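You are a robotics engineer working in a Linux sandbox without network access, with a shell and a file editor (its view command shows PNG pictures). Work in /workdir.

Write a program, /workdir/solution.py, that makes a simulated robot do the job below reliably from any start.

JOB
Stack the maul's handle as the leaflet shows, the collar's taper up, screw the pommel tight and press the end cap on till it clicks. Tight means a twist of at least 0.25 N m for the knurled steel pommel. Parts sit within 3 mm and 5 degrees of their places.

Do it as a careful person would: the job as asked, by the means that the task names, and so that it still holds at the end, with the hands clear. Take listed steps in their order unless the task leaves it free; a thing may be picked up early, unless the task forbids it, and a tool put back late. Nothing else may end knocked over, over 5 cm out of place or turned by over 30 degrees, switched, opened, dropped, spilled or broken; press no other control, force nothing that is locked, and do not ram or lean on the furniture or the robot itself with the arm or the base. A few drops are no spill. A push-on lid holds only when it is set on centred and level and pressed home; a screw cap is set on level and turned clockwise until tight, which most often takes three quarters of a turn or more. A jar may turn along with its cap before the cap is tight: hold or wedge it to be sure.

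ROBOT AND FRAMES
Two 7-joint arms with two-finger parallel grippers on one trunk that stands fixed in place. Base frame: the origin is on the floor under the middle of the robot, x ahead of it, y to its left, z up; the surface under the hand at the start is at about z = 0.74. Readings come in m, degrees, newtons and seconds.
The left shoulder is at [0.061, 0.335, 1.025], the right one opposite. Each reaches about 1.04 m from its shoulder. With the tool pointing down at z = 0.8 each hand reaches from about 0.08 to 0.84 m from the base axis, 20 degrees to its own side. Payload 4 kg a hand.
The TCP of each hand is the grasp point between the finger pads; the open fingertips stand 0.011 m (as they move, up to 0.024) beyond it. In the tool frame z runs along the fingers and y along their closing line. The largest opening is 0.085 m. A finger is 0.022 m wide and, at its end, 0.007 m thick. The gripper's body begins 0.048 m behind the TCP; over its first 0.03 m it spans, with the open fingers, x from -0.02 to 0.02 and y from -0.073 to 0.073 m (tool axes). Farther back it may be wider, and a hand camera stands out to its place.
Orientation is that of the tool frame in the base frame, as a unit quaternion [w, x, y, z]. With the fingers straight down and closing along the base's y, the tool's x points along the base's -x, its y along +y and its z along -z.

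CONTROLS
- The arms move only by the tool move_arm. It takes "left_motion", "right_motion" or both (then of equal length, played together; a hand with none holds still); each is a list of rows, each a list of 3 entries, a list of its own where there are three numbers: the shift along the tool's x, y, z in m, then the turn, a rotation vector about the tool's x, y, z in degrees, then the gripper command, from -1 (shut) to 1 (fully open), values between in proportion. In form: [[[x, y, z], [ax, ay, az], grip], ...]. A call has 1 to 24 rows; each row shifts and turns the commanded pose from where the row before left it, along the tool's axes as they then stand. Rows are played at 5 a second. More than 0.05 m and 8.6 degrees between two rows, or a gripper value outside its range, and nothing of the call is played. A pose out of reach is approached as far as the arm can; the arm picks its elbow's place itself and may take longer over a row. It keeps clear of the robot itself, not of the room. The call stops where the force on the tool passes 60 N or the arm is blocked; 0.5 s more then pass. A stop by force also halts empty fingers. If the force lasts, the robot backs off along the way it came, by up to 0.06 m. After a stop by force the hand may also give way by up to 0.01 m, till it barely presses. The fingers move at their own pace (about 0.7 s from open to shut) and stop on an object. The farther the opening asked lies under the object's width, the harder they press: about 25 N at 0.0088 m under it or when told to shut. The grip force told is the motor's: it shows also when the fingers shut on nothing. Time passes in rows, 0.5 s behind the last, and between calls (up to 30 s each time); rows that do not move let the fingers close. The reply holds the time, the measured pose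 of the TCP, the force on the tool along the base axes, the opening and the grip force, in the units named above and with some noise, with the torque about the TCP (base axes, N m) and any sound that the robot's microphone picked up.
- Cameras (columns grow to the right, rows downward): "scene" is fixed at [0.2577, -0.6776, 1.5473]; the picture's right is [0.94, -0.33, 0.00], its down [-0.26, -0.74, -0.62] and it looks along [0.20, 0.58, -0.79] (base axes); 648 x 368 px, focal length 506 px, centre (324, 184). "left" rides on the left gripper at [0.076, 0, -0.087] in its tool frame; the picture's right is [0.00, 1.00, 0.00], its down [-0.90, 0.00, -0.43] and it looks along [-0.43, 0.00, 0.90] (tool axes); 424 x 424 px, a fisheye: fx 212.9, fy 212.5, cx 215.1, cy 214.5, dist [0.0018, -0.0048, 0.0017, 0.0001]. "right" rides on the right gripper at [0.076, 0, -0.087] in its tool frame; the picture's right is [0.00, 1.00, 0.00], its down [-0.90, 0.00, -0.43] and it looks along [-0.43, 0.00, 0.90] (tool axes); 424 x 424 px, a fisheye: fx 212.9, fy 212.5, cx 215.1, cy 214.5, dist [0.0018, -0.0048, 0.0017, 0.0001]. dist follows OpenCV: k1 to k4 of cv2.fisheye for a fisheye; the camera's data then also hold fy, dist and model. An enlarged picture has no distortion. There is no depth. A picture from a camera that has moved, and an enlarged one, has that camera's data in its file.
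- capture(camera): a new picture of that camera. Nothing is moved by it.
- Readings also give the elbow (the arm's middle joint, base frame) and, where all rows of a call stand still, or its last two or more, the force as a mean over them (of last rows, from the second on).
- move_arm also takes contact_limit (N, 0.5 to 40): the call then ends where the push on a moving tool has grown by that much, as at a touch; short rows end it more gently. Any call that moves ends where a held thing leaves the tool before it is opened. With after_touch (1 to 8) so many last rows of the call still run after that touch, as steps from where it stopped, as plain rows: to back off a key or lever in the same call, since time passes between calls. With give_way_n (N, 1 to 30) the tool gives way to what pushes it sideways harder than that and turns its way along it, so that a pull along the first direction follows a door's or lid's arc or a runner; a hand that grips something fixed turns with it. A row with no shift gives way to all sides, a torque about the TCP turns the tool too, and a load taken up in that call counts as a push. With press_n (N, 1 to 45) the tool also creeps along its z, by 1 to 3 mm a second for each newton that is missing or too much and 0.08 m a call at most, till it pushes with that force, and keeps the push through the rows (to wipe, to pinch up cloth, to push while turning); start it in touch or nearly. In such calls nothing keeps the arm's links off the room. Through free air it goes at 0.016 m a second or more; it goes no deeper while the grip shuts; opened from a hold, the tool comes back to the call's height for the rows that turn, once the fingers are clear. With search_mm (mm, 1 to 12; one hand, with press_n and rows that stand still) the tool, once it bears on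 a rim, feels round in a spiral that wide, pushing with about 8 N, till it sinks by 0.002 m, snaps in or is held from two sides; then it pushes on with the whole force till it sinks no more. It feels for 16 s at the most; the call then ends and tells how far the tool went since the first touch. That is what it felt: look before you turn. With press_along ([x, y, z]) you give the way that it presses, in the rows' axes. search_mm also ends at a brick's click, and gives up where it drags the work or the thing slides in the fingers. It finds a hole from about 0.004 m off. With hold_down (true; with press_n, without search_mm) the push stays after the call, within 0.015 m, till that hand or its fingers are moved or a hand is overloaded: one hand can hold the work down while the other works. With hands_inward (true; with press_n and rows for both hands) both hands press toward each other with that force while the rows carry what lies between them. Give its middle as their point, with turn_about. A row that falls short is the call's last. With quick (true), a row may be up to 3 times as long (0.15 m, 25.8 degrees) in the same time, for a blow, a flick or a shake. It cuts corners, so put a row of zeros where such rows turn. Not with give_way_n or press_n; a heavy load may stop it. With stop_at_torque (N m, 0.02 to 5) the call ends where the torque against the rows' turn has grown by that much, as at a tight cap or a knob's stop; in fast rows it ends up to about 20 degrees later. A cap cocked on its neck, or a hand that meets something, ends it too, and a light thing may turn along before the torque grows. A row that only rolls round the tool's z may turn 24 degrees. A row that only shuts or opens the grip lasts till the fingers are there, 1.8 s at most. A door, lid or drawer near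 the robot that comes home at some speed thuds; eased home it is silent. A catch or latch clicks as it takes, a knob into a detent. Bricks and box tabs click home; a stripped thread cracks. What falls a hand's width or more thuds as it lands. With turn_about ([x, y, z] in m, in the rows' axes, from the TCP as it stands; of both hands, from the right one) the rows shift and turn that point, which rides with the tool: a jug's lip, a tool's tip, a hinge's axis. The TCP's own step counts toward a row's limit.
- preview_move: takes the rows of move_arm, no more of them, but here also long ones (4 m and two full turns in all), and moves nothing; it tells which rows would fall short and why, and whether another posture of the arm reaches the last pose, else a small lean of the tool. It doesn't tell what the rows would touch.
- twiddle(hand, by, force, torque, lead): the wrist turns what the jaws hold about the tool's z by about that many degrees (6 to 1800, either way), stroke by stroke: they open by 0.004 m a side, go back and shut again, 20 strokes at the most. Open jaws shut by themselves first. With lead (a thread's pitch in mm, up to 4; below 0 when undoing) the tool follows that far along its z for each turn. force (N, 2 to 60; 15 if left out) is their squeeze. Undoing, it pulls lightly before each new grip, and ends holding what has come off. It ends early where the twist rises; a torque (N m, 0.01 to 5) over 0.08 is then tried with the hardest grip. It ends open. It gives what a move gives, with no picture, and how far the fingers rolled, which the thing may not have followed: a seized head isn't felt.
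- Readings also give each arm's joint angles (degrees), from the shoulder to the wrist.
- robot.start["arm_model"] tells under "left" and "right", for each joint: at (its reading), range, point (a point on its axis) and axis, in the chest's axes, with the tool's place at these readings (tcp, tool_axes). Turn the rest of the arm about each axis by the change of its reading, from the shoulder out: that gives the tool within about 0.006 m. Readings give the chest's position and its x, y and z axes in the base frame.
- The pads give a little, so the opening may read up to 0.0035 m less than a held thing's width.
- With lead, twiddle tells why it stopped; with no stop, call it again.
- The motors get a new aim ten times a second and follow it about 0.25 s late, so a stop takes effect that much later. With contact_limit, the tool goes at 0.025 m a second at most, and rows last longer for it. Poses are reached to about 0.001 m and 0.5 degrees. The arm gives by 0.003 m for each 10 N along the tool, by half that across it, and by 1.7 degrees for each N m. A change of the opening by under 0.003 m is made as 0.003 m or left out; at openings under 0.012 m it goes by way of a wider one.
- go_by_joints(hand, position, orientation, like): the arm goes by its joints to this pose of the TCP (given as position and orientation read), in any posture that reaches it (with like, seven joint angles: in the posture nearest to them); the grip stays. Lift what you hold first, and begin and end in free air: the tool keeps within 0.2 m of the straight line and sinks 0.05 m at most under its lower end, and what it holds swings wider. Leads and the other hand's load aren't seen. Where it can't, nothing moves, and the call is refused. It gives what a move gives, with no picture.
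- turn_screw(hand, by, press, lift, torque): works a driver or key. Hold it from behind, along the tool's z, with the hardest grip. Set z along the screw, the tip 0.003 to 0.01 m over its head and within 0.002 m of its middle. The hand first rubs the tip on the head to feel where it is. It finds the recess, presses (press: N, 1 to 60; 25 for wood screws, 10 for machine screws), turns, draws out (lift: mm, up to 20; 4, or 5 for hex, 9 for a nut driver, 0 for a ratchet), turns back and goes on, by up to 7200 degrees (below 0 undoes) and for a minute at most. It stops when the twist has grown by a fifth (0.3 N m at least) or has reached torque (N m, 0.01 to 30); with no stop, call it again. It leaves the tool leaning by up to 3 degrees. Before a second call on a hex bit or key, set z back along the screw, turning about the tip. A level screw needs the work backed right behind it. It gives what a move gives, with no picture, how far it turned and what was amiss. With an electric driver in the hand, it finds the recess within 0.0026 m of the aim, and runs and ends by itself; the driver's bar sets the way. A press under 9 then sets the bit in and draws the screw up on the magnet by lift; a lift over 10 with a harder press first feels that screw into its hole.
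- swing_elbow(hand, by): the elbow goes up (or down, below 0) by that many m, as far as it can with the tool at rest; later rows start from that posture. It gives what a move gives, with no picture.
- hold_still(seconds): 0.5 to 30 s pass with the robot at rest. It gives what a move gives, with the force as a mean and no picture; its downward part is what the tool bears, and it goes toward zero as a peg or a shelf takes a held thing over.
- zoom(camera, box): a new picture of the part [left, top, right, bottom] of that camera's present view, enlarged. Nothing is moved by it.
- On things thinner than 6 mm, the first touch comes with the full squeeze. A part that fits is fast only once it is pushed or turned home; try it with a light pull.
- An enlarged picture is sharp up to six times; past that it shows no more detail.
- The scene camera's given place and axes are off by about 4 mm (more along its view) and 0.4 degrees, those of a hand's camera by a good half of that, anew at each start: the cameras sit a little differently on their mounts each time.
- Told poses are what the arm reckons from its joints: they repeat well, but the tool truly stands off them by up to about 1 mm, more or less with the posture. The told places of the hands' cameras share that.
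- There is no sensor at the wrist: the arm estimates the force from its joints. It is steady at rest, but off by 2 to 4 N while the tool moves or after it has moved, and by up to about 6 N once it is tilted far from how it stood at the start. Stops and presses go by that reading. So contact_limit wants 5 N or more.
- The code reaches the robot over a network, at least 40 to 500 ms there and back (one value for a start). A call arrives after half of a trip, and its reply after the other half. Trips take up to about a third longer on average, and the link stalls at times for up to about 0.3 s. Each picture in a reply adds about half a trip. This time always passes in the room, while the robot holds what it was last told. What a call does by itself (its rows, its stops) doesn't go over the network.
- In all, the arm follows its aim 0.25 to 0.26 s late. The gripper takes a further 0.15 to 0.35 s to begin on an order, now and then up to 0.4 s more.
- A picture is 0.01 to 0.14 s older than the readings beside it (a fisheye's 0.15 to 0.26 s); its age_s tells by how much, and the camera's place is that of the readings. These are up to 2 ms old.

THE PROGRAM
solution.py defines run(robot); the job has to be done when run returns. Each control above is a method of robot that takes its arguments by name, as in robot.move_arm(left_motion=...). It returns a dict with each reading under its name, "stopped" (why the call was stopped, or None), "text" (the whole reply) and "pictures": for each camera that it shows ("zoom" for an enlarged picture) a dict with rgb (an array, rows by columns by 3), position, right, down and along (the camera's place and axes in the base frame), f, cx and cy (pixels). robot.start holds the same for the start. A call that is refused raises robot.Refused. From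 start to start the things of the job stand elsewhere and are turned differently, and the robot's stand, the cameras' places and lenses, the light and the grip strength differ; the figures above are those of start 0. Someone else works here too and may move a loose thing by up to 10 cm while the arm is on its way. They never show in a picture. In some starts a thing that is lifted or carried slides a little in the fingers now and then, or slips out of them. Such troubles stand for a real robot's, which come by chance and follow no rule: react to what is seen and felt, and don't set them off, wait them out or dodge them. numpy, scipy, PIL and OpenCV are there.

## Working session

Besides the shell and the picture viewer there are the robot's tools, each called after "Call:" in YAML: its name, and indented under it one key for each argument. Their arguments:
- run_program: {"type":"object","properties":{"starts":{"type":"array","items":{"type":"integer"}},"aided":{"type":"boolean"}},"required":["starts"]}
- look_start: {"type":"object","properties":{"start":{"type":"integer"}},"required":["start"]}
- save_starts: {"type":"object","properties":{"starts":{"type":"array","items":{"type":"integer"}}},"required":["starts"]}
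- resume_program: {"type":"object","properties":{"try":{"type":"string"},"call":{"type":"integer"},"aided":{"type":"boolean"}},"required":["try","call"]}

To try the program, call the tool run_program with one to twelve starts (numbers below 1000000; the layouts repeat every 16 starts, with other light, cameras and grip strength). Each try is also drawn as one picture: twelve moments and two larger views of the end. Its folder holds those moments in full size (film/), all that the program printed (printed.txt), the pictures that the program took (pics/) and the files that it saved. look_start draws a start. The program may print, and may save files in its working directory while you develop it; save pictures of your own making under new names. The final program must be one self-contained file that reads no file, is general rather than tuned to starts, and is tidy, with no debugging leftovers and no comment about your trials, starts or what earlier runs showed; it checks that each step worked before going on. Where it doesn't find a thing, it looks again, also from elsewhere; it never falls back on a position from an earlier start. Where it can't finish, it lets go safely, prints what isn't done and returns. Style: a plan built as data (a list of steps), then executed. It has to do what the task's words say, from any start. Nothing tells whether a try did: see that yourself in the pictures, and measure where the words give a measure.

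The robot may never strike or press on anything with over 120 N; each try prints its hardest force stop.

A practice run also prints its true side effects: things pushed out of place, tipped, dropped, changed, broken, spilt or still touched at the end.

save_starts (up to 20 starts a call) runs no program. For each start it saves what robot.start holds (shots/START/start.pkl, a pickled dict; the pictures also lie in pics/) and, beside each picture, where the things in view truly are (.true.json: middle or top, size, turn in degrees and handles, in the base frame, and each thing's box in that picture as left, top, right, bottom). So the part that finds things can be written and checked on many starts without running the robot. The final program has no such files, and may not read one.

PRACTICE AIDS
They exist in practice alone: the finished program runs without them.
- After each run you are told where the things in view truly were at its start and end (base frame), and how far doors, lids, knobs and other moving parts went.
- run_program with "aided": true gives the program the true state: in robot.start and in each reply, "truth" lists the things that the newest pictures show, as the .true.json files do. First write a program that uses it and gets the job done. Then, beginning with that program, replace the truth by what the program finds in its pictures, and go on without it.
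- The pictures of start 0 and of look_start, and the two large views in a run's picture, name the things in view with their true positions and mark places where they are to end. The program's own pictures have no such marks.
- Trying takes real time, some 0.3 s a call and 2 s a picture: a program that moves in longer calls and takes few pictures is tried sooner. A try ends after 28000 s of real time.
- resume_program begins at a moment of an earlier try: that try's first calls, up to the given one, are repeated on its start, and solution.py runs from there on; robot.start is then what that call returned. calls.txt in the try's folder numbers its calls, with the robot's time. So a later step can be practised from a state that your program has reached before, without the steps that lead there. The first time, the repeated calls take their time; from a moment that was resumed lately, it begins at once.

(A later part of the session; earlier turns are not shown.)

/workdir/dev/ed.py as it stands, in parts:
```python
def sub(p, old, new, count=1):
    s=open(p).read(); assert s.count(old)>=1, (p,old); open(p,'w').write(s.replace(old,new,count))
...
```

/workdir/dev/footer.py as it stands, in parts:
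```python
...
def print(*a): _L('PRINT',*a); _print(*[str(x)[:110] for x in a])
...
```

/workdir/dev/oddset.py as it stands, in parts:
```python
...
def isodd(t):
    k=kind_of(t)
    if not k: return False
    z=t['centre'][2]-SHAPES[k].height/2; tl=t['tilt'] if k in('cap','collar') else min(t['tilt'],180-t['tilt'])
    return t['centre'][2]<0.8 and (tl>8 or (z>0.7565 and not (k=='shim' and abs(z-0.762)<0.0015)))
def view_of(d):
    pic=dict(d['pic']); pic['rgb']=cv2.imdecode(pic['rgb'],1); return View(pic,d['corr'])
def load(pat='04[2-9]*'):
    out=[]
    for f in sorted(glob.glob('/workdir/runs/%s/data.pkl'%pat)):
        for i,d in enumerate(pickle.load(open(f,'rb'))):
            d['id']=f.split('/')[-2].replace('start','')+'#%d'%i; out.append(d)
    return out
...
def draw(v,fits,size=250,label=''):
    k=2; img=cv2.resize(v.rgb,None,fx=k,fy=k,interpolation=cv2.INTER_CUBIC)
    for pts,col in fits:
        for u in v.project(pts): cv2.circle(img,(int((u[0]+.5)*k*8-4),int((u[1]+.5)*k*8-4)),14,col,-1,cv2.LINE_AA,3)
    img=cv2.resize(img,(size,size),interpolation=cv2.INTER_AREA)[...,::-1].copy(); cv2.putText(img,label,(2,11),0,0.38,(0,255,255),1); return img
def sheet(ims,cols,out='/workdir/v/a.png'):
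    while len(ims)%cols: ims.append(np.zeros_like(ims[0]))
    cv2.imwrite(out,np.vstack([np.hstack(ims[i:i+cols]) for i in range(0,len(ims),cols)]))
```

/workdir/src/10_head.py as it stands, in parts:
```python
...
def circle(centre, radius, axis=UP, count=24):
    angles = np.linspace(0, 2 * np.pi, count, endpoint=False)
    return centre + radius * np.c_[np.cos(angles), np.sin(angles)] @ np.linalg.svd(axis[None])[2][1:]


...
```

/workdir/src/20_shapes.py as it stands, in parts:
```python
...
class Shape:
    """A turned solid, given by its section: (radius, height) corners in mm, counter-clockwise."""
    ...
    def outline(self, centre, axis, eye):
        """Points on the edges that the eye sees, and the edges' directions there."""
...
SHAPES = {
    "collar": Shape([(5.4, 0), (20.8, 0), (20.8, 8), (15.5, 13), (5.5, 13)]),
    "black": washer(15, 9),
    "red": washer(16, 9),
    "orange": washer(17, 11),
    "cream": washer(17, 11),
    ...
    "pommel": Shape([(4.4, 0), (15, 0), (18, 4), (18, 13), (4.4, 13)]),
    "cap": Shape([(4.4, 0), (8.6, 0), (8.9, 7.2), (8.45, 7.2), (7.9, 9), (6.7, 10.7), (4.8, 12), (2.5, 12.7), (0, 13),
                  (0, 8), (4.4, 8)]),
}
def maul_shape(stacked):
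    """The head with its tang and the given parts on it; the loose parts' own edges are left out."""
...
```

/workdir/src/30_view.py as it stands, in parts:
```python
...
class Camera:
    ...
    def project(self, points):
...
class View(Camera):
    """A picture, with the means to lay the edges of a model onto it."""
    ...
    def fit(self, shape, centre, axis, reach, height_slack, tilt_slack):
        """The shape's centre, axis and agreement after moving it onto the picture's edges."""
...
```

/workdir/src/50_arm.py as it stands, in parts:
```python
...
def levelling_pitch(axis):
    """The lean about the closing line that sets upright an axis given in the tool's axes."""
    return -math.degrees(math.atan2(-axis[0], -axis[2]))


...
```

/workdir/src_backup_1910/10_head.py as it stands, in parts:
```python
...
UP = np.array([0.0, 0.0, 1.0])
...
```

```bash
cd /workdir && sed -n 331,600p src/70_job.py; cat src/80_plan.py
```

```text
        """Lays the held part on a free place of the board: a steep one tipped over, a shim on a rest if one is free."""
        held, bench = self.held, self.bench
        arm, shape = held.arm, held.part.shape
        steep = tilt_of(arm.axes @ held.axis) > STEEP
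        spot = bench.free_rest(arm, self.arms) if held.part.thin and not steep else None
        if spot is None:
            spot = bench.free_spot(arm, self.arms)
        lean = np.array([0.0, righting_pitch(held.axis), 0.0]) if steep else arm.lean
        yaw = bench.roomy_yaw(arm, spot, lean) if steep else arm.yaw
        axes = tool_axes(yaw, lean)
        goal = spot + shape.depth(axes @ held.axis) * UP - axes @ held.offset
        goal[2] = max(goal[2], BOARD_Z + hand_depth(axes, arm.opening)) + MM
        self.carry_low(goal)
        if steep:
            self.fly(arm, goal + 0.09 * UP, yaw)
            arm.move(goal + 0.02 * UP, lean=lean)
        elif apart(arm.position, goal) > 0.02 or arm.position[2] > HOVER_Z:
            self.fly(arm, goal + 0.02 * UP, yaw, lean)
        else:
            arm.move(goal + 0.02 * UP, via=[at_height(goal, arm.position[2])])
        arm.feel(goal)
        arm.work_fingers(held.opening)
        self.held = None
        held.part.centre, held.part.axis = spot + shape.height / 2 * UP, UP
        arm.rise(HOVER_Z)
        if steep:
            arm.move(at_height(arm.position, HOVER_Z + 0.02), lean=np.zeros(3))
        seen = self.inspect(arm, held.part)
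        bench.note(seen)
        if not seen:
            self.lose(held.part)

    def fetch(self, kind):
        """Gets a part of that kind level and firm into a hand that reaches the tang, with new grips if need be."""
        for _ in range(3):
            if not self.held:
                self.pick(kind)
            held = self.held
            if held.direct and not (held.part.hard_to_catch and self.bench.free_rest(held.arm, self.arms) is not None):
                return
            self.set_down()
        raise Setback(f"the {kind} doesn't come to lie level")

    # ------------------------------------------------------------ assembling

    def line_up(self):
        """Brings the held part level and centred just above the tang's tip, which it gives."""
        held, bench = self.held, self.bench
        arm, shape = held.arm, held.part.shape
        self.carry_low(bench.foot)
        position = bench.on_maul(TANG_HEIGHT + 0.073)
        self.fly(arm, position, arm.easy_yaw(position, arm.yaw))
        for swing in (50, -50, None):
            if not held.present:
                raise Setback(f"the {held.part.kind} has left the fingers")
            view = arm.look(np.vstack([bench.maul_frame(), circle(held.centre, shape.radius + 0.009)]))
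            centre, axis, agreement = view.fit(shape, held.centre, arm.axes @ held.axis, 0.005, 0.0015, 4)
            if agreement > 0.35 and self.fit_maul(view)[2] > CLEARLY or swing is None:
                break
            arm.move(position, arm.middle_yaw(position) + swing)
        tip = self.sight_maul(view)
        if agreement > 0.35:
            held.offset, held.axis = arm.axes.T @ (centre - arm.position), arm.axes.T @ axis
        if agreement <= 0.35 or tilt_of(axis) > 12 or abs(held.offset[0]) > 0.008:
            self.set_down()
            raise Setback(f"the {held.part.kind} has shifted in the fingers")
        # A dome shows its tilt less clearly than a flat face does.
        pitch, doubt = levelling_pitch(held.axis), 4.0 if held.part.kind == "cap" else 1.5
        lean = np.array([0.0, pitch if abs(pitch) > doubt else 0.0, 0.0])
        goal = tip + (shape.height / 2 + 0.005) * UP - tool_axes(arm.yaw, lean) @ held.offset
        arm.move(goal, lean=lean, precision=0.0003)
        return tip

    def lower_to(self, z, **manner):
        """Lowers the held part until its underside is at that height or it is stopped; gives the height reached."""
        held = self.held
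        half = held.part.shape.height / 2
        held.arm.feel(held.arm.position + (z + half - held.centre[2]) * UP, **manner)
        if not held.present:
            raise Setback(f"the {held.part.kind} has left the fingers")
        return held.centre[2] - half

    def ease_on(self, z, slack, step):
        """Lowers the held part over the tang to that height; if it catches above the slack, tries a little aside."""
        arm = self.held.arm
        for number, place in enumerate([arm.position, *circle(arm.position, 0.0008, count=5)]):
            if number:
                arm.move(place, precision=0.0003)
            if self.lower_to(z, step=step) < z + slack:
                return
        raise Setback(f"the {self.held.part.kind} doesn't go onto the tang")

    def let_go(self):
        """Opens the fingers on the tang, having made sure that the maul is still under them."""
        held = self.held
        self.tang_tip(held.arm.look(self.bench.maul_frame()), FAINTLY)
        held.arm.work_fingers(held.opening)
        self.held, self.released = None, held.arm

    def put_on(self, kind, seat, thread_on):
        """Fetches a part, has thread_on lower it from above the tang's tip, and makes sure that it sits at its seat."""
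        if not self.released:
            self.fetch(kind)
            thread_on(self.line_up())
            self.let_go()
        seated = self.seated(self.released, kind, seat)
        self.released = None
        if seated:
            self.bench.stacked.append(kind)
        elif self.survey(lambda: self.bench.lacking(kind) <= 0):
            raise Setback(f"the {kind} has not stayed on the tang")
        else:
            raise Unfinished(f"the {kind} doesn't sit in its place")

    def stack(self, kind):
        bench = self.bench

        def thread_on(tip):
            self.ease_on(tip[2] - 0.016, 0.004, step=0.004)
            palm_limit = tip[2] - 0.044 + self.held.centre[2] - self.held.arm.position[2] - SHAPES[kind].height / 2
            self.lower_to(max(palm_limit, bench.foot[2] + bench.stack_height + 0.0025), step=0.01)

        self.put_on(kind, bench.stack_height, thread_on)

    def set_pommel_on(self):
        seat = self.bench.stack_height + THREAD_START
        self.put_on("pommel", seat, lambda tip: self.ease_on(tip[2] - TANG_HEIGHT + seat - MM, 0.004, step=0.003))

    def side_way(self, yaw):
        """The places, from high up to the grip, through which a hand comes to the head's side."""
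        grip, back = self.bench.on_maul(0.053), heading(yaw)
        return at_height(grip + 0.09 * back, 1.06), grip + 0.09 * back, grip + 0.008 * back

    def side_grips(self):
        """The arms and yaws that can hold the head for the other arm, those with most room in the joints first."""
        grips, balls = [], self.bench.tall_things()
        for (arm, other), swing in product((self.arms, self.arms[::-1]), range(-40, 41, 10)):
            yaw = arm.rest_yaw + swing * arm.sign
            axes, way = tool_axes(yaw, SIDEWAYS), self.side_way(yaw)
            postures = np.array([arm.posture_for(point, axes, backward=True) for point in way])
            room = min((145 - postures[:, 3]).min(), (postures[:, 3] - 25).min(), (117 + postures[:, 5]).min())
            if (room > 5 and other.reaches(at_height(self.bench.foot, TRAVEL_Z))
                    and hand_clearance(way[1], axes, 0.085, 0.085, balls) > 0.015):
                grips.append((room, arm, yaw))
        return [(arm, yaw) for _, arm, yaw in sorted(grips, key=lambda grip: -grip[0])]

    def hold_head(self):
        """Grips the head from the side, so that it can't turn along with the pommel."""
        for arm, yaw in self.side_grips():
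            axes, (high, beside, grip) = tool_axes(yaw, SIDEWAYS), self.side_way(yaw)
            self.use(arm).rise()
            arm.work_fingers(0.085)
            if arm.go_by_joints(high, axes, arm.posture_for(high, axes, backward=True)):
                break
        else:
            raise Setback("neither hand can get beside the head")
        self.holder = arm
        arm.move(beside)
        self.tang_tip(arm.look(self.bench.maul_frame()), FAINTLY)
        if not arm.feel(grip, limit=8, step=0.01):
            raise Setback("the hand met something beside the head")
        arm.work_fingers(0.0)
        if abs(arm.opening - 2 * HEAD_RADIUS) > 0.004:
            raise Setback("the fingers missed the head")

    def release_head(self):
        arm = self.holder
        high, beside, _ = self.side_way(arm.yaw)
        arm.work_fingers(0.085)
        arm.move(at_height(beside, arm.position[2]))
        arm.move(high)
        if not arm.take_posture():
            raise Setback(f"the {arm.side} arm finds no way back from the head")
        self.holder = None

    def twist(self, arm, by, torque):
        """Turns the pommel on, from the middle of the wrist's range, and tells whether the torque was reached."""
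        arm.move(arm.position, arm.middle_yaw(arm.position) + 20)
        stopped = arm.call("twiddle", hand=arm.side, by=by, force=15, lead=THREAD_PITCH_MM, torque=torque)["stopped"]
        if stopped and "twist" not in stopped:
            raise Setback(f"the {arm.side} arm was stopped: {stopped}")
        return bool(stopped)

    def screw_pommel(self):
        bench, shape = self.bench, SHAPES["pommel"]
        self.hold_head()
        arm = next(arm for arm in self.arms if arm is not self.holder)
        arm.set_opening(0.055)
        tip = self.tang_tip(self.above_maul(arm, 20), FAINTLY)
        seat = bench.stack_height - shape.height
        grip = at_height(tip, bench.foot[2] + seat + 0.007 + tip_length(2 * shape.radius))
        arm.move(grip + 0.025 * UP, precision=0.0003)
        if not arm.feel(grip):
            raise Setback("the fingers met the pommel's top")
        if not any(self.twist(arm, 720, 0.35) for _ in range(5)):
            raise Setback("the pommel doesn't come tight")
        self.twist(arm, 90, 0.45)
        arm.rise()
        arm.park()
        self.release_head()
        if not self.seated(arm, "pommel", seat, tolerance=0.0012):
            raise Setback("the pommel is not down on the stack")

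    def push_cap(self, push):
        """Makes the push and listens for the cap's click."""
        for arm in self.arms:
            arm.sounds.clear()
        try:
            push()
        finally:
            self.clicked |= any("snap" in sound or "click" in sound for arm in self.arms for sound in arm.sounds)

    def set_cap_on(self):
        def thread_on(tip):
            z = tip[2] - TANG_HEIGHT + CAP_SEAT
            self.ease_on(z + MM, 0.003, step=0.002)
            self.lower_to(z - 0.009, limit=20, step=0.001)

        self.put_on("cap", CAP_SEAT, lambda tip: self.push_cap(lambda: thread_on(tip)))

    def press_cap(self):
        """Presses the cap home with the shut fingertips, unless it has clicked already as it was set on."""
        if self.clicked:
            return
        arm = self.nearest_arm(self.bench.foot)
        tip = self.sight_maul(self.above_maul(arm))
        top = tip + (CAP_SEAT - TANG_HEIGHT + SHAPES["cap"].height + tip_length(0.0)) * UP
        arm.work_fingers(0.0)
        arm.move(top + 0.012 * UP, precision=0.0004)
        self.push_cap(lambda: arm.feel(top - 0.01 * UP, limit=30, step=0.001))
        arm.rise()
        arm.work_fingers(0.04)
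        if not (self.seated(arm, "cap", CAP_SEAT) and self.clicked):
            raise Setback("the cap doesn't click")

    def clear_hands(self):
        for arm in self.arms:
            arm.park()

    # ------------------------------------------------------------ mending and giving up

    def recover(self):
        """After a setback: frees the hands of what they can't go on with and looks for what has got lost."""
        held = self.held
        if held and not held.present:
            self.held = None
            held.arm.work_fingers(held.opening)
            held.part.centre = held.centre
            self.lose(held.part)
            if apart(held.part.centre, self.bench.foot) < 0.006 and self.bench.lacking(held.part.kind) > 0:
                self.released = held.arm
        if self.holder:
            for arm in self.arms:
                if arm is not self.holder:
                    arm.park()
            self.release_head()
            self.maul_lost = True
        if self.maul_lost:
            self.find_the_maul()

    def give_up(self):
        """Leaves whatever is held on the bench and takes the hands away."""
        for action in (self.recover, lambda: self.held and self.set_down(), self.clear_hands):
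            try:
                action()
            except (Setback, Unfinished) as trouble:
                print("While letting go:", trouble)


# ---------------------------------------------------------------- the plan

@dataclass
class Step:
    name: str
    action: Callable
    arguments: tuple = ()


PLAN = [
    Step("bring the arms into posture", Job.take_postures),
    Step("find the board", Job.find_the_board),
    Step("find the maul", Job.find_the_maul),
    *[Step(f"calibrate the {side} camera", Job.calibrate, (side,)) for side in ("right", "left")],
    Step("measure the board", Job.find_the_board),
    Step("find the parts", Job.find_the_parts),
    Step("stand the maul safely", Job.steady_the_maul),
    *[Step(f"stack part {number} ({kind})", Job.stack, (kind,)) for number, kind in enumerate(HANDLE, 1)],
    Step("set the pommel on", Job.set_pommel_on),
    Step("screw the pommel tight", Job.screw_pommel),
    Step("set the cap on", Job.set_cap_on),
    Step("press the cap home", Job.press_cap),
    Step("take the hands away", Job.clear_hands),
]


def carry_out(job, step):
    """Does one step, mending setbacks and trying again."""
    for attempt in range(TRIES):
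        try:
            if attempt:
                job.recover()
            return step.action(job, *step.arguments)
        except Setback as setback:
            print(f"{step.name}: {setback}")
    raise Unfinished(f"{TRIES} tries failed")


def run(robot):
    job = Job(robot)
    for number, step in enumerate(PLAN):
        try:
            carry_out(job, step)
        except Unfinished as trouble:
            print(f"Stopped at '{step.name}': {trouble}")
            print("Not done:", "; ".join(step.name for step in PLAN[number:]))
            job.give_up()
            return
    print("The maul is assembled.")
```

```bash
cd /workdir && cat dev/footer.py; cat dev/oddset.py; cat dev/t45.py; cat dev/t40.py; cat dev/odd1.py; cat build.sh; cat dev/sum.sh
```

```text
# ---- dev only
import pickle as _pk, time as _tm, traceback as _tb
_LOG=open('log.txt','w'); _DATA=[]; _ST={'truth':[], 'job':None,'ey':(0,0)}
def _L(*a): 
    j=_ST['job']; _LOG.write('%6.1f '%(j.arms[0].readings['clock'] if j else 0)+' '.join(str(x) for x in a)+'\n'); _LOG.flush()
def _r(v,k=1000,n=1): return np.round(np.asarray(v,float)*k,n).tolist()
def _near(p,name=''):
    u=[t for t in _ST['truth'] if 'centre' in t and name in t['name'] and 'board' not in t['name']]
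    return min(u,key=lambda t:np.linalg.norm(t['centre']-p)) if u else None
def _vs(p,name=''):
    t=_near(p,name); return '' if t is None else 'true %s err %s tilt %s'%(t['name'].replace(' leather washer',''),_r(p-t['centre']),t.get('tilt'))
class _Rob:
    def __init__(s,r): s._r=r; s.start=r.start; s.Refused=r.Refused
    def __getattr__(s,n):
        def f(**k):
            try: r=getattr(s._r,n)(**k)
            except s._r.Refused as e: _L('REFUSED',n,e); raise
            if 'right_elbow' in r: _ST['ey']=(min(_ST['ey'][0],r['right_elbow'][1]),max(_ST['ey'][1],r['left_elbow'][1]))
            if n=='move_arm':
                h='left' if 'left_motion' in k else 'right'; q=r[h+'_joint angles']
                if abs(r[h+'_elbow'][1])>0.47 or abs(q[0])>90 or 'out of reach' in r['text']: _L('  posture',h,q,'elbow',r[h+'_elbow'],'at',r[h+'_position'],'/'.join(f.name for f in _tb.extract_stack()[-8:-4]),'SHORT'*('out of reach' in r['text']))
            if n in('zoom','capture'):
                _ST['truth']=r.get('truth',[]); pic=dict(list(r['pictures'].values())[0]); pic['rgb']=cv2.imencode('.png',pic['rgb'])[1]
                j=_ST['job']; a=[a for a in j.arms if a.side==k['camera']][0]
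                tag='/'.join(f.name for f in _tb.extract_stack()[-6:-3])
                _DATA.append(dict(tag=tag,arm=a.side,pic=pic,pose=(a.position,a.axes),opening=a.opening,truth=_ST['truth'],clock=a.readings['clock'],corr=a.correction.copy(),grey=a.grey.copy(),stacked=list(j.bench.stacked),foot=j.bench.foot,board=j.bench.board and (j.bench.board.centre,j.bench.board.yaw),held=j.held and (j.held.part.kind,j.held.offset,j.held.axis)))
            elif n=='preview_move': _L('  preview',r['text'][:200])
            elif r.get('stopped') or r.get('heard') or n!='move_arm':
                h=k.get('hand') or ('left' if 'left_motion' in k else 'right')
                _L('  ',n,h,str(r.get('stopped'))[:70],r.get('heard',''),'z',r[h+'_position'][2],'F',r[h+'_ft_force'],'o',r[h+'_opening'],*([r[h+'_joint angles'],r.get('fingers rolled','')] if n!='move_arm' else []))
            return r
        return f
def _wrap(o,n,after):
    g=o if isinstance(o,dict) else None; f=g[n] if g is not None else getattr(o,n)
    def w(*a,**k):
        r=f(*a,**k); after(r,*a,**k); return r
    if g is not None: g[n]=w
    else: setattr(o,n,w)
_wrap(globals(),'identify',lambda r,v,spot,small,*a:_L('  #%d id'%(len(_DATA)-1),r and (r.kind,round(tilt_of(r.axis)),{k:round(float(x),2) for k,x in r.votes.items()}),'small'*small,_r(spot[:2],n=0),_vs(r.centre if r else spot)))
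_wrap(globals(),'camera_correction',lambda r,*a:_L('  calib',_r(r[0][:3]),_r(r[0][3:],1,2),_r(r[1])))
_wrap(globals(),'find_board',lambda r,*a:_L('  board',r and (_r(r.centre),r.yaw)))
_wrap(Job,'fit_maul',lambda r,*a,**k:_L('  #%d maul'%(len(_DATA)-1),round(r[2],2),'tilt',round(tilt_of(r[1]),1),_r(r[0]),_vs(r[0],'head')))
_wrap(Job,'choose',lambda r,*a:_L('  choose',r[0].kind,_r(r[0].centre),r[1].arm.side,round(r[1].yaw),r[1].lean[1],r[1].direct))
_wrap(Job,'pick',lambda r,j,k:_L('  picked',k,j.held.arm.opening,_r(j.held.offset)))
_wrap(Job,'line_up',lambda r,j:_L('  lined',_r(j.held.offset),round(tilt_of(-j.held.axis),1),'miss',_r((j.held.centre-r)[:2])))
_wrap(Job,'lower_to',lambda r,j,z,**k:_L('  lowered',_r(z),_r(r),j.held.arm.readings[j.held.arm.side+'_ft_force']))
def _seated(r,j,v,g,k,seat,t):
    e=j.bench.on_maul(seat+SHAPES[k].height/2); f=v.fit(SHAPES[k],e,UP,0.002,0.0005,0.2)
    _L('  #%d shown'%(len(_DATA)-1),k,r,round(f[2],2),round(tilt_of(f[1]),1),_r((v.on_level(f[0],e[2])-e)[:2]),_vs(e,k))
_wrap(Job,'seated_in',_seated)
_carry=carry_out
def carry_out(job,step):
    _ST['job']=job; _L('STEP',step.name); return _carry(job,step)
_print=print
def print(*a): _L('PRINT',*a); _print(*[str(x)[:110] for x in a])
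_run=run
def run(robot):
    try: _run(_Rob(robot))
    finally:
        _L('elbows',_ST['ey'],'board',_r(_ST['job'].bench.board.centre[:2]),'cpu',_tm.process_time(),'pics',len(_DATA)); _pk.dump(_DATA,open('data.pkl','wb'))
import glob,pickle
exec(''.join(open(f).read() for f in sorted(glob.glob('/workdir/src/*.py'))))
def kind_of(t): return next((k for k in SHAPES if k in t['name']),None) if 'centre' in t else None
def isodd(t):
    k=kind_of(t)
    if not k: return False
    z=t['centre'][2]-SHAPES[k].height/2; tl=t['tilt'] if k in('cap','collar') else min(t['tilt'],180-t['tilt'])
    return t['centre'][2]<0.8 and (tl>8 or (z>0.7565 and not (k=='shim' and abs(z-0.762)<0.0015)))
def view_of(d):
    pic=dict(d['pic']); pic['rgb']=cv2.imdecode(pic['rgb'],1); return View(pic,d['corr'])
def load(pat='04[2-9]*'):
    out=[]
    for f in sorted(glob.glob('/workdir/runs/%s/data.pkl'%pat)):
        for i,d in enumerate(pickle.load(open(f,'rb'))):
            d['id']=f.split('/')[-2].replace('start','')+'#%d'%i; out.append(d)
    return out
def target(d,v):
    ts=[t for t in d['truth'] if isodd(t)]
    if not ts: return None
    t=min(ts,key=lambda t:np.linalg.norm(v.project(np.array(t['centre']))-212))
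    return t if np.linalg.norm(v.project(np.array(t['centre']))-212)<110 else None
def draw(v,fits,size=250,label=''):
    k=2; img=cv2.resize(v.rgb,None,fx=k,fy=k,interpolation=cv2.INTER_CUBIC)
    for pts,col in fits:
        for u in v.project(pts): cv2.circle(img,(int((u[0]+.5)*k*8-4),int((u[1]+.5)*k*8-4)),14,col,-1,cv2.LINE_AA,3)
    img=cv2.resize(img,(size,size),interpolation=cv2.INTER_AREA)[...,::-1].copy(); cv2.putText(img,label,(2,11),0,0.38,(0,255,255),1); return img
def sheet(ims,cols,out='/workdir/v/a.png'):
    while len(ims)%cols: ims.append(np.zeros_like(ims[0]))
    cv2.imwrite(out,np.vstack([np.hstack(ims[i:i+cols]) for i in range(0,len(ims),cols)]))
exec(open('/workdir/dev/oddset.py').read())
import time,sys
D=load(); rng=np.random.default_rng(0); ims=[]; R=[]
t0=time.time()
for d in D:
    if not any(k in d['tag'] for k in ('odd_hover','odd_close')): continue
    v=view_of(d); t=target(d,v)
    if not t: continue
    k=kind_of(t); c=np.array(t['centre']); b=Board(*d['board'])
    spot=v.on_level(c,BOARD_Z+0.009)+np.r_[rng.uniform(-0.005,0.005,2),0]
    cen,ax,ag=odd_fit(v,k,spot,b)
    tl=tilt_of(ax); tt=t['tilt']
    if k not in('cap','collar'): tl=min(tl,180-tl); tt=min(tt,180-tt)
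    e=np.linalg.norm(cen-c)*1000; ok=(e<3.5 and abs(tl-tt)<8) if 'hover' in d['tag'] else (np.linalg.norm(v.on_level(cen,c[2])-c)<0.003 and e<10 and abs(tl-tt)<20)
    R.append((k,'hover' in d['tag'],ok,ag,e,tt))
    if not ok or ag<0.55: ims.append(draw(v,[(SHAPES[k].outline(cen,ax,v.eye)[0],(0,255,0))],250,'%s %s %d/%d e%.1f a%.2f'%(d['id'][2:],k,tt,tl,e,ag)))
print(len(R),'ok',sum(r[2] for r in R),'s per',(time.time()-t0)/len(R))
for k in SHAPES: print(k,sorted(round(r[3],2) for r in R if r[0]==k and r[2])[:8],'bad',[round(r[3],2) for r in R if r[0]==k and not r[2]])
sheet(ims[:24],6)
import glob,pickle,sys
exec(''.join(open(f).read() for f in sorted(glob.glob('src/*.py'))))
import collections
R=collections.defaultdict(list)
kinds=sys.argv[1].split(',')
for f in sorted(glob.glob('runs/0[2-3]*/data.pkl')):
    for d in pickle.load(open(f,'rb')):
        if 'line_up' not in d['tag'] or not d['held'] or d['held'][0] not in kinds or not d['truth']: continue
        kind,off,ax=d['held']; P,A=d['pose']
        pic=dict(d['pic']); pic['rgb']=cv2.imdecode(pic['rgb'],1); v=View(pic,d['corr'])
        c0=P+A@off
        ts=[t for t in d['truth'] if 'centre' in t and kind in t['name']]; th=[t for t in d['truth'] if 'head' in t['name']]
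        if not ts or not th: continue
        t=min(ts,key=lambda t:np.linalg.norm(t['centre']-c0))
        if np.linalg.norm(t['centre']-c0)>0.01: continue
        ms=maul_shape([k for k in d['stacked'] if k!='cap'])
        mc,ma,_=v.fit(ms,d['foot']+ms.height/2*UP,UP,0.006,0.001,0.4); tip=mc+ma*TANG_HEIGHT/2
        true=A.T@(np.array(t['centre'])-np.array(th[0]['centre']))
        sh=SHAPES[kind]
        if np.linalg.norm((A.T@(c0-tip)-true)[:2])>0.005: continue
        for name,(hs,tsl) in dict(a=(0.0015,4)).items():
            c,a,ag=v.fit(sh,c0,A@ax,0.005,hs,tsl)
            o=A.T@(c-P); a=A.T@a
            e=(A.T@(P+A@(o*[1,0,1])-tip)-true)[:2]*1000
            R[kind,name].append([e[0],e[1],o[1]*1000,(o[2]-off[2])*1000,math.degrees(math.atan2(-a[0],-a[2])),math.degrees(math.atan2(-a[1],-a[2])),ag,t.get('tilt',0),e[1]+o[1]*1000,e[1]+o[1]*500,(A.T@(mc-th[0]['centre']))[0]*1000,(A.T@(mc-th[0]['centre']))[1]*1000, e[0]+(A.T@(tip-mc))[0]*1000, e[1]+o[1]*1000+(A.T@(tip-mc))[1]*1000])
        e=(A.T@(c0-tip)-true)[:2]*1000
np.set_printoptions(suppress=True,linewidth=200)
print('ex ey oy dz pitch roll agree truetilt ey+oy ey+oy/2 mx my ex_mc ey_mc')
for k,v in sorted(R.items()):
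    v=np.array(v); print(k,len(v));print('  mean',v.mean(0).round(2));print('  sd  ',v.std(0).round(2))

# ---- dev only: make odd poses and photograph them
_rng=np.random.default_rng(int(abs(_tm.time())%1000))
_SEEN=[]
def _kind(t): return next((k for k in SHAPES if k in t['name']),None)
def _isodd(t):
    k=_kind(t)
    if not k or 'centre' not in t: return False
    z=t['centre'][2]-SHAPES[k].height/2
    return t['tilt']>8 or (z>0.7565 and not (k=='shim' and abs(z-0.762)<0.0015))
def odd_wide(job,spot,swing):
    arm=job.overlook(spot,swing); arm.look(spot + circle(0 * UP, 1.0) * [0.22, 0.18, 0.0]); return arm
def odd_close(arm,c): arm.look(circle(c,0.04))
def odd_hover(arm,c): arm.look(circle(c,0.048))
def _record(job,spot):
    arm=odd_wide(job,spot,0); truth=list(_ST['truth'])
    new=[t for t in truth if _isodd(t) and not any(np.linalg.norm(np.array(t['centre'])-s)<0.002 for s in _SEEN)]
    for t in new:
        _SEEN.append(np.array(t['centre'])); _L('ODD',t['name'],t['centre'],t['tilt']); odd_close(arm,at_height(t['centre'],BOARD_Z+0.009))
    if new:
        arm=odd_wide(job,spot+[0.03,0.1*np.sign(-spot[1]),0],70)
        for t in new: odd_close(arm,at_height(t['centre'],BOARD_Z+0.009))
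    for t in new:
        c=np.array(t['centre'])
        if apart(c,job.bench.foot)<0.13: continue
        arm=job.nearest_arm(c)
        for sw in _rng.uniform(-110,110,2):
            job.fly(arm,at_height(c,0.835),arm.middle_yaw(c)+sw); odd_hover(arm,c)
    for t in truth:
        if _isodd(t):
            for p in list(job.bench.parts):
                if apart(p.centre,t['centre'])<0.035: job.bench.forget(p)
    for t in truth:
        if _isodd(t): job.bench.pegs+=list(circle(np.array(t['centre']),0.013,count=6))
def _mess(job,kind,how):
    b=job.bench
    if not b.loose(kind): return
    global _PITCH
    _PITCH=(30,) if how=='edge' else None
    try: job.pick(kind)
    finally: _PITCH=None
    held=job.held; arm=held.arm
    if how=='edge':
        held.axis=turn([0,-110,0])@-UP
        if abs(levelling_pitch(held.axis)+110)>1: held.axis=turn([0,110,0])@-UP
        job.inspect=lambda *a:None; job.lose=lambda *a:None
        try: job.set_down()
        finally: del job.inspect, job.lose
        _L('  released',arm.joints,arm.readings[arm.side+'_elbow'],arm.position,arm.lean)
        spot=at_height(held.part.centre,BOARD_Z)
    else:
        c=[p.centre for p in b.parts] if how=='onto' else b.pegs[:12]
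        c=[p for p in c if apart(p,b.foot)>0.14 and arm.reaches(at_height(p,0.82)) and b.board.edge(p)[0]>0.04]
        c=c or [b.free_spot(arm,job.arms)]
        spot=at_height(c[_rng.integers(len(c))]+heading(_rng.uniform(0,360))*(_rng.uniform(0.003,0.028) if how=='onto' else _rng.uniform(0.005,0.014)),BOARD_Z)
        job.fly(arm,at_height(spot,0.812),arm.easy_yaw(spot,arm.yaw)); arm.work_fingers(0.06); job.held=None
    _record(job,spot)
def _safe(job,*a):
    try: _mess(job,*a)
    except (Setback,Unfinished) as e:
        _L('PRINT',a,e)
        if job.held: job.held.arm.work_fingers(0.06); job.held=None
_ks=list(PARTS); _rng.shuffle(_ks)
PLAN=PLAN[:8]+[Step(f'mess {k} {h}',_safe,(k,h)) for k,h in [(k,str(_rng.choice(['edge','edge','onto','peg'] if k!='shim' else ['onto','edge']))) for k in _ks]]

_PITCH=None
_product=product
def product(*a):
    if _PITCH and len(a)==3 and a[1]==(0,15,-15,30,-30):
        return [(arm,p,s) for arm in a[0] for p in _PITCH for s in a[2] if _ST['aim'] is None or arm.strain(_ST['aim'],tool_axes(arm.middle_yaw(_ST['aim'])+s,[0,p,0]))<1.0]
    return _product(*a)
_fa=Bench.fingertip_aim
def _fa2(b,p): _ST['aim']=_fa(b,p); return _ST['aim']
Bench.fingertip_aim=_fa2
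#!/bin/sh
# build.sh [dev]
cd /workdir; cat src/*.py > solution.py; [ "$1" = dev ] && cat dev/footer.py >> solution.py; python -c "import ast;ast.parse(open('solution.py').read())"; wc -l solution.py
#!/bin/bash
# summary of dev logs: dev/sum.sh 023
for r in /workdir/runs/$1_*; do echo "== $(basename $r) $(tail -1 $r/log.txt)"; grep -E "PRINT|REFUSED|swing_elbow|shown .* False" $r/log.txt | grep -v "is assembled" | cut -c1-150; done
```

```bash
cd /workdir && ./build.sh && time python dev/t40.py cap,pommel,collar
```

```text
1667 solution.py
ex ey oy dz pitch roll agree truetilt ey+oy ey+oy/2 mx my ex_mc ey_mc
('cap', 'a') 28
  mean [ 0.84  0.3  -0.08 -0.81 -0.03 -0.09  0.7   0.32  0.22  0.26  0.24 -0.21  0.81  0.21]
  sd   [0.63 0.64 0.43 0.65 0.65 0.6  0.07 0.47 0.62 0.59 0.53 0.53 0.62 0.5 ]
('collar', 'a') 33
  mean [ 0.3   0.01  0.19  0.05 -0.3  -0.01  0.75  0.21  0.21  0.11  0.01 -0.18  0.29  0.18]
  sd   [0.49 0.72 0.5  0.37 0.29 0.27 0.04 0.41 0.46 0.55 0.66 0.82 0.52 0.41]
('pommel', 'a') 29
  mean [ 0.12  0.12 -0.19  0.37 -0.15 -0.25  0.74  0.45 -0.08  0.02  0.16 -0.2   0.22 -0.1 ]
  sd   [0.58 0.71 0.41 0.43 0.32 0.35 0.08 0.5  0.55 0.6  0.69 0.62 0.57 0.46]
real	0m8.692s
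user	0m8.388s
sys	0m0.428s
```

```bash
cd /workdir && cat > dev/t46.py <<'EOF'
import glob,pickle,sys
exec(''.join(open(f).read() for f in sorted(glob.glob('src/*.py'))))
S=[]
for f in sorted(glob.glob('runs/0[2-3]*/data.pkl')):
    for d in pickle.load(open(f,'rb')):
        if 'line_up' not in d['tag'] or not d['held'] or d['held'][0]!='cap' or not d['truth']: continue
        kind,off,ax=d['held']; P,A=d['pose']
        pic=dict(d['pic']); pic['rgb']=cv2.imdecode(pic['rgb'],1); v=View(pic,d['corr'])
        c0=P+A@off
        ts=[t for t in d['truth'] if 'centre' in t and kind in t['name']]; th=[t for t in d['truth'] if 'head' in t['name']]
        if not ts or not th: continue
        t=min(ts,key=lambda t:np.linalg.norm(t['centre']-c0))
        if np.linalg.norm(t['centre']-c0)>0.01: continue
        ms=maul_shape([k for k in d['stacked'] if k!='cap'])
        mc,ma,_=v.fit(ms,d['foot']+ms.height/2*UP,UP,0.006,0.001,0.4)
        true=A.T@(np.array(t['centre'])-np.array(th[0]['centre']))
        if np.linalg.norm((A.T@(c0-mc)-true)[:2])>0.005: continue
        S.append((v,c0,A,ax,mc,true,t))
def test(sh,hs=0.0015):
    R=[]
    for v,c0,A,ax,mc,true,t in S:
        c,a,ag=v.fit(sh,c0,A@ax,0.005,hs,4); a=A.T@a
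        e=(A.T@(c-mc)-true)[:2]*1000
        R.append([*e,(c[2]-t['centre'][2])*1000,(c0[2]-t['centre'][2])*1000,math.degrees(math.atan2(-a[0],-a[2])),ag])
    R=np.array(R); return R.mean(0).round(2),R.std(0).round(2)
if __name__=='__main__':
    np.set_printoptions(suppress=True,linewidth=200)
    base=[(4.4, 0), (8.6, 0), (8.9, 7.2), (8.45, 7.2), (7.9, 9), (6.7, 10.7), (4.8, 12), (2.5, 12.7), (0, 13),(0, 8), (4.4, 8)]
    print('ex ey ez c0z pitch agree')
    for hs in (0.0015,0.0007,0.0003): print('base',hs,*test(Shape(base),hs))
    for s in (1.015,1.03):
        print('scale',s,*test(Shape([(r*s,z) for r,z in base])))
    for r0,r1,r2 in ((8.8,9.0,8.6),(9,9,8.6),(8.7,8.9,8.7),(8.8,9.0,8.8)):
      for zc in (7.2,7.7):
        dome=[(r2*math.cos(a),zc+(13-zc)*math.sin(a)) for a in np.radians([0,18,36,54,72])]
        print(r0,r1,r2,zc,*test(Shape([(4.4,0),(r0,0),(r1,zc)]+dome+[(0,13),(0,8),(4.4,8)])))
    exec(open('dev/oddset.py').read().split('\n',2)[2])
    ims=[]
    for v,c0,A,ax,mc,true,t in S[:12]:
        sh=SHAPES['cap']; c,a,ag=v.fit(sh,c0,A@ax,0.005,0.0015,4)
        u=v.project(c).round().astype(int); k=6; h=36
        crop=cv2.resize(v.rgb[u[1]-h:u[1]+h,u[0]-h:u[0]+h],None,fx=k,fy=k,interpolation=cv2.INTER_CUBIC)[...,::-1].copy()
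        for p in v.project(sh.outline(c,a,v.eye)[0]): cv2.circle(crop,tuple(((p-u+h+0.5)*k).astype(int)),1,(0,255,0),-1)
        ims.append(crop)
    sheet(ims[:6],3)
EOF
python dev/t46.py
```

```text
ex ey ez c0z pitch agree
base 0.0015 [ 0.81  0.21  1.44  0.63 -0.03  0.7 ] [0.62 0.5  0.7  0.43 0.65 0.07]
base 0.0007 [ 0.49  0.21  0.98  0.63 -0.33  0.7 ] [0.49 0.5  0.48 0.43 1.13 0.07]
base 0.0003 [ 0.29  0.2   0.7   0.63 -0.66  0.7 ] [0.45 0.5  0.43 0.43 1.5  0.07]
scale 1.015 [0.17 0.21 0.6  0.63 0.27 0.68] [0.63 0.49 0.71 0.43 0.7  0.06]
scale 1.03 [-0.47  0.21 -0.27  0.63  0.7   0.68] [0.61 0.48 0.73 0.43 0.76 0.06]
8.8 9.0 8.6 7.2 [-0.37  0.21 -0.23  0.63 -0.26  0.7 ] [0.6  0.49 0.69 0.43 0.52 0.07]
8.8 9.0 8.6 7.7 [-0.73  0.21 -1.02  0.63 -1.99  0.72] [0.58 0.48 0.67 0.43 0.54 0.07]
9 9 8.6 7.2 [-0.92  0.2  -0.89  0.63 -1.79  0.71] [0.6  0.49 0.72 0.43 0.53 0.08]
9 9 8.6 7.7 [-1.33  0.2  -1.76  0.63 -3.36  0.73] [0.62 0.47 0.74 0.43 0.54 0.08]
8.7 8.9 8.7 7.2 [-0.19  0.21 -0.14  0.63 -0.18  0.73] [0.61 0.5  0.69 0.43 0.5  0.07]
8.7 8.9 8.7 7.7 [-0.55  0.22 -0.91  0.63 -1.93  0.73] [0.58 0.49 0.65 0.43 0.42 0.07]
8.8 9.0 8.8 7.2 [-0.7   0.22 -0.83  0.63  0.06  0.7 ] [0.62 0.5  0.71 0.43 0.51 0.08]
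8.8 9.0 8.8 7.7 [-1.1   0.22 -1.67  0.63 -1.62  0.72] [0.57 0.49 0.64 0.43 0.43 0.08]
```

View /workdir/v/a.png

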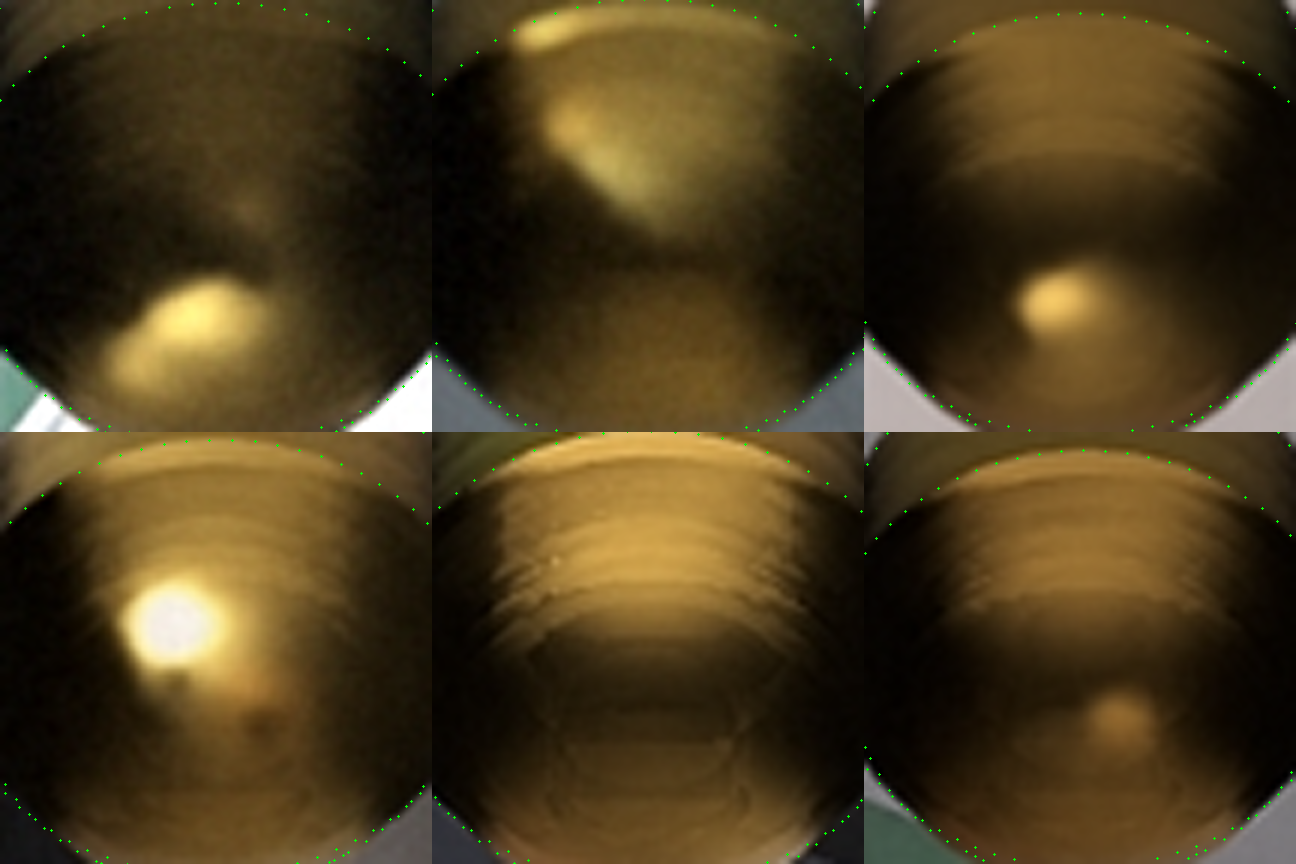

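```bash
cd /workdir && cat dev/ed.py && python - <<'EOF'
exec(open('dev/ed.py').read())
sub('src/20_shapes.py','''    "cap": Shape([(4.4, 0), (8.6, 0), (8.9, 7.2), (8.45, 7.2), (7.9, 9), (6.7, 10.7), (4.8, 12), (2.5, 12.7), (0, 13),
                  (0, 8), (4.4, 8)]),''','''    "cap": Shape([(4.4, 0), (8.7, 0), (8.9, 7.2), (8.65, 7.2), (8.25, 9), (7, 10.6), (5.1, 11.9), (2.7, 12.7), (0, 13),
                  (0, 8), (4.4, 8)]),''')
sub(J,'''        # A dome shows its tilt less clearly than a flat face does.
        pitch, doubt = levelling_pitch(held.axis), 4.0 if held.part.kind == "cap" else 1.5
        lean = np.array([0.0, pitch if abs(pitch) > doubt else 0.0, 0.0])
''','''        pitch = levelling_pitch(held.axis)
        lean = np.array([0.0, pitch if abs(pitch) > 2 else 0.0, 0.0])
''')
EOF
python dev/t40.py cap
```

```text
def sub(p, old, new, count=1):
    s=open(p).read(); assert s.count(old)>=1, (p,old); open(p,'w').write(s.replace(old,new,count))
def between(p, a, b, new):
    s=open(p).read(); i=s.index(a); j=s.index(b,i); open(p,'w').write(s[:i]+new+s[j:])
J='src/70_job.py'
ex ey oy dz pitch roll agree truetilt ey+oy ey+oy/2 mx my ex_mc ey_mc
('cap', 'a') 28
  mean [-0.1   0.3  -0.08  0.68 -0.26 -0.01  0.73  0.32  0.22  0.26  0.24 -0.21 -0.14  0.21]
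  sd   [0.63 0.64 0.42 0.64 0.51 0.43 0.07 0.47 0.62 0.59 0.53 0.53 0.61 0.5 ]
```

```bash
cd /workdir && cat > dev/t47.py <<'EOF'
exec(open('/workdir/dev/oddset.py').read())
D=load(); W=[d for d in D if 'odd_wide' in d['tag']]
print(len(W))
ims=[]
for d in W[8:400:9][:6]:
    v=view_of(d); ims.append(draw(v,[(np.array([t['centre'] for t in d['truth'] if isodd(t)]).reshape(-1,3),(255,0,255))],424,d['id']+' o%.3f'%d['opening']))
sheet(ims,3)
print([ (t['name'],t.get('centre')) for t in W[0]['truth']])
EOF
python dev/t47.py
```

```text
69
[('maul head', [0.399, -0.207, 0.851]), ('brass collar', [0.554, -0.381, 0.775]), ('black leather washer', [0.689, 0.187, 0.744]), ('red leather washer', [0.44, -0.065, 0.758]), ('brass shim', [0.485, -0.322, 0.763]), ('orange leather washer', [0.675, -0.125, 0.759]), ('cream leather washer', [0.474, 0.123, 0.762]), ('orange leather washer', [0.407, -0.33, 0.759]), ('cream leather washer', [0.441, 0.136, 0.759]), ('brass shim', [0.475, 0.047, 0.763]), ('red leather washer', [0.379, 0.121, 0.758]), ('black leather washer', [0.611, -0.267, 0.758]), ('knurled steel pommel', [0.366, 0.036, 0.76]), ('brass end cap', [0.37, -0.09, 0.76]), ('maul board', [0.509, -0.092, 0.753])]
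```

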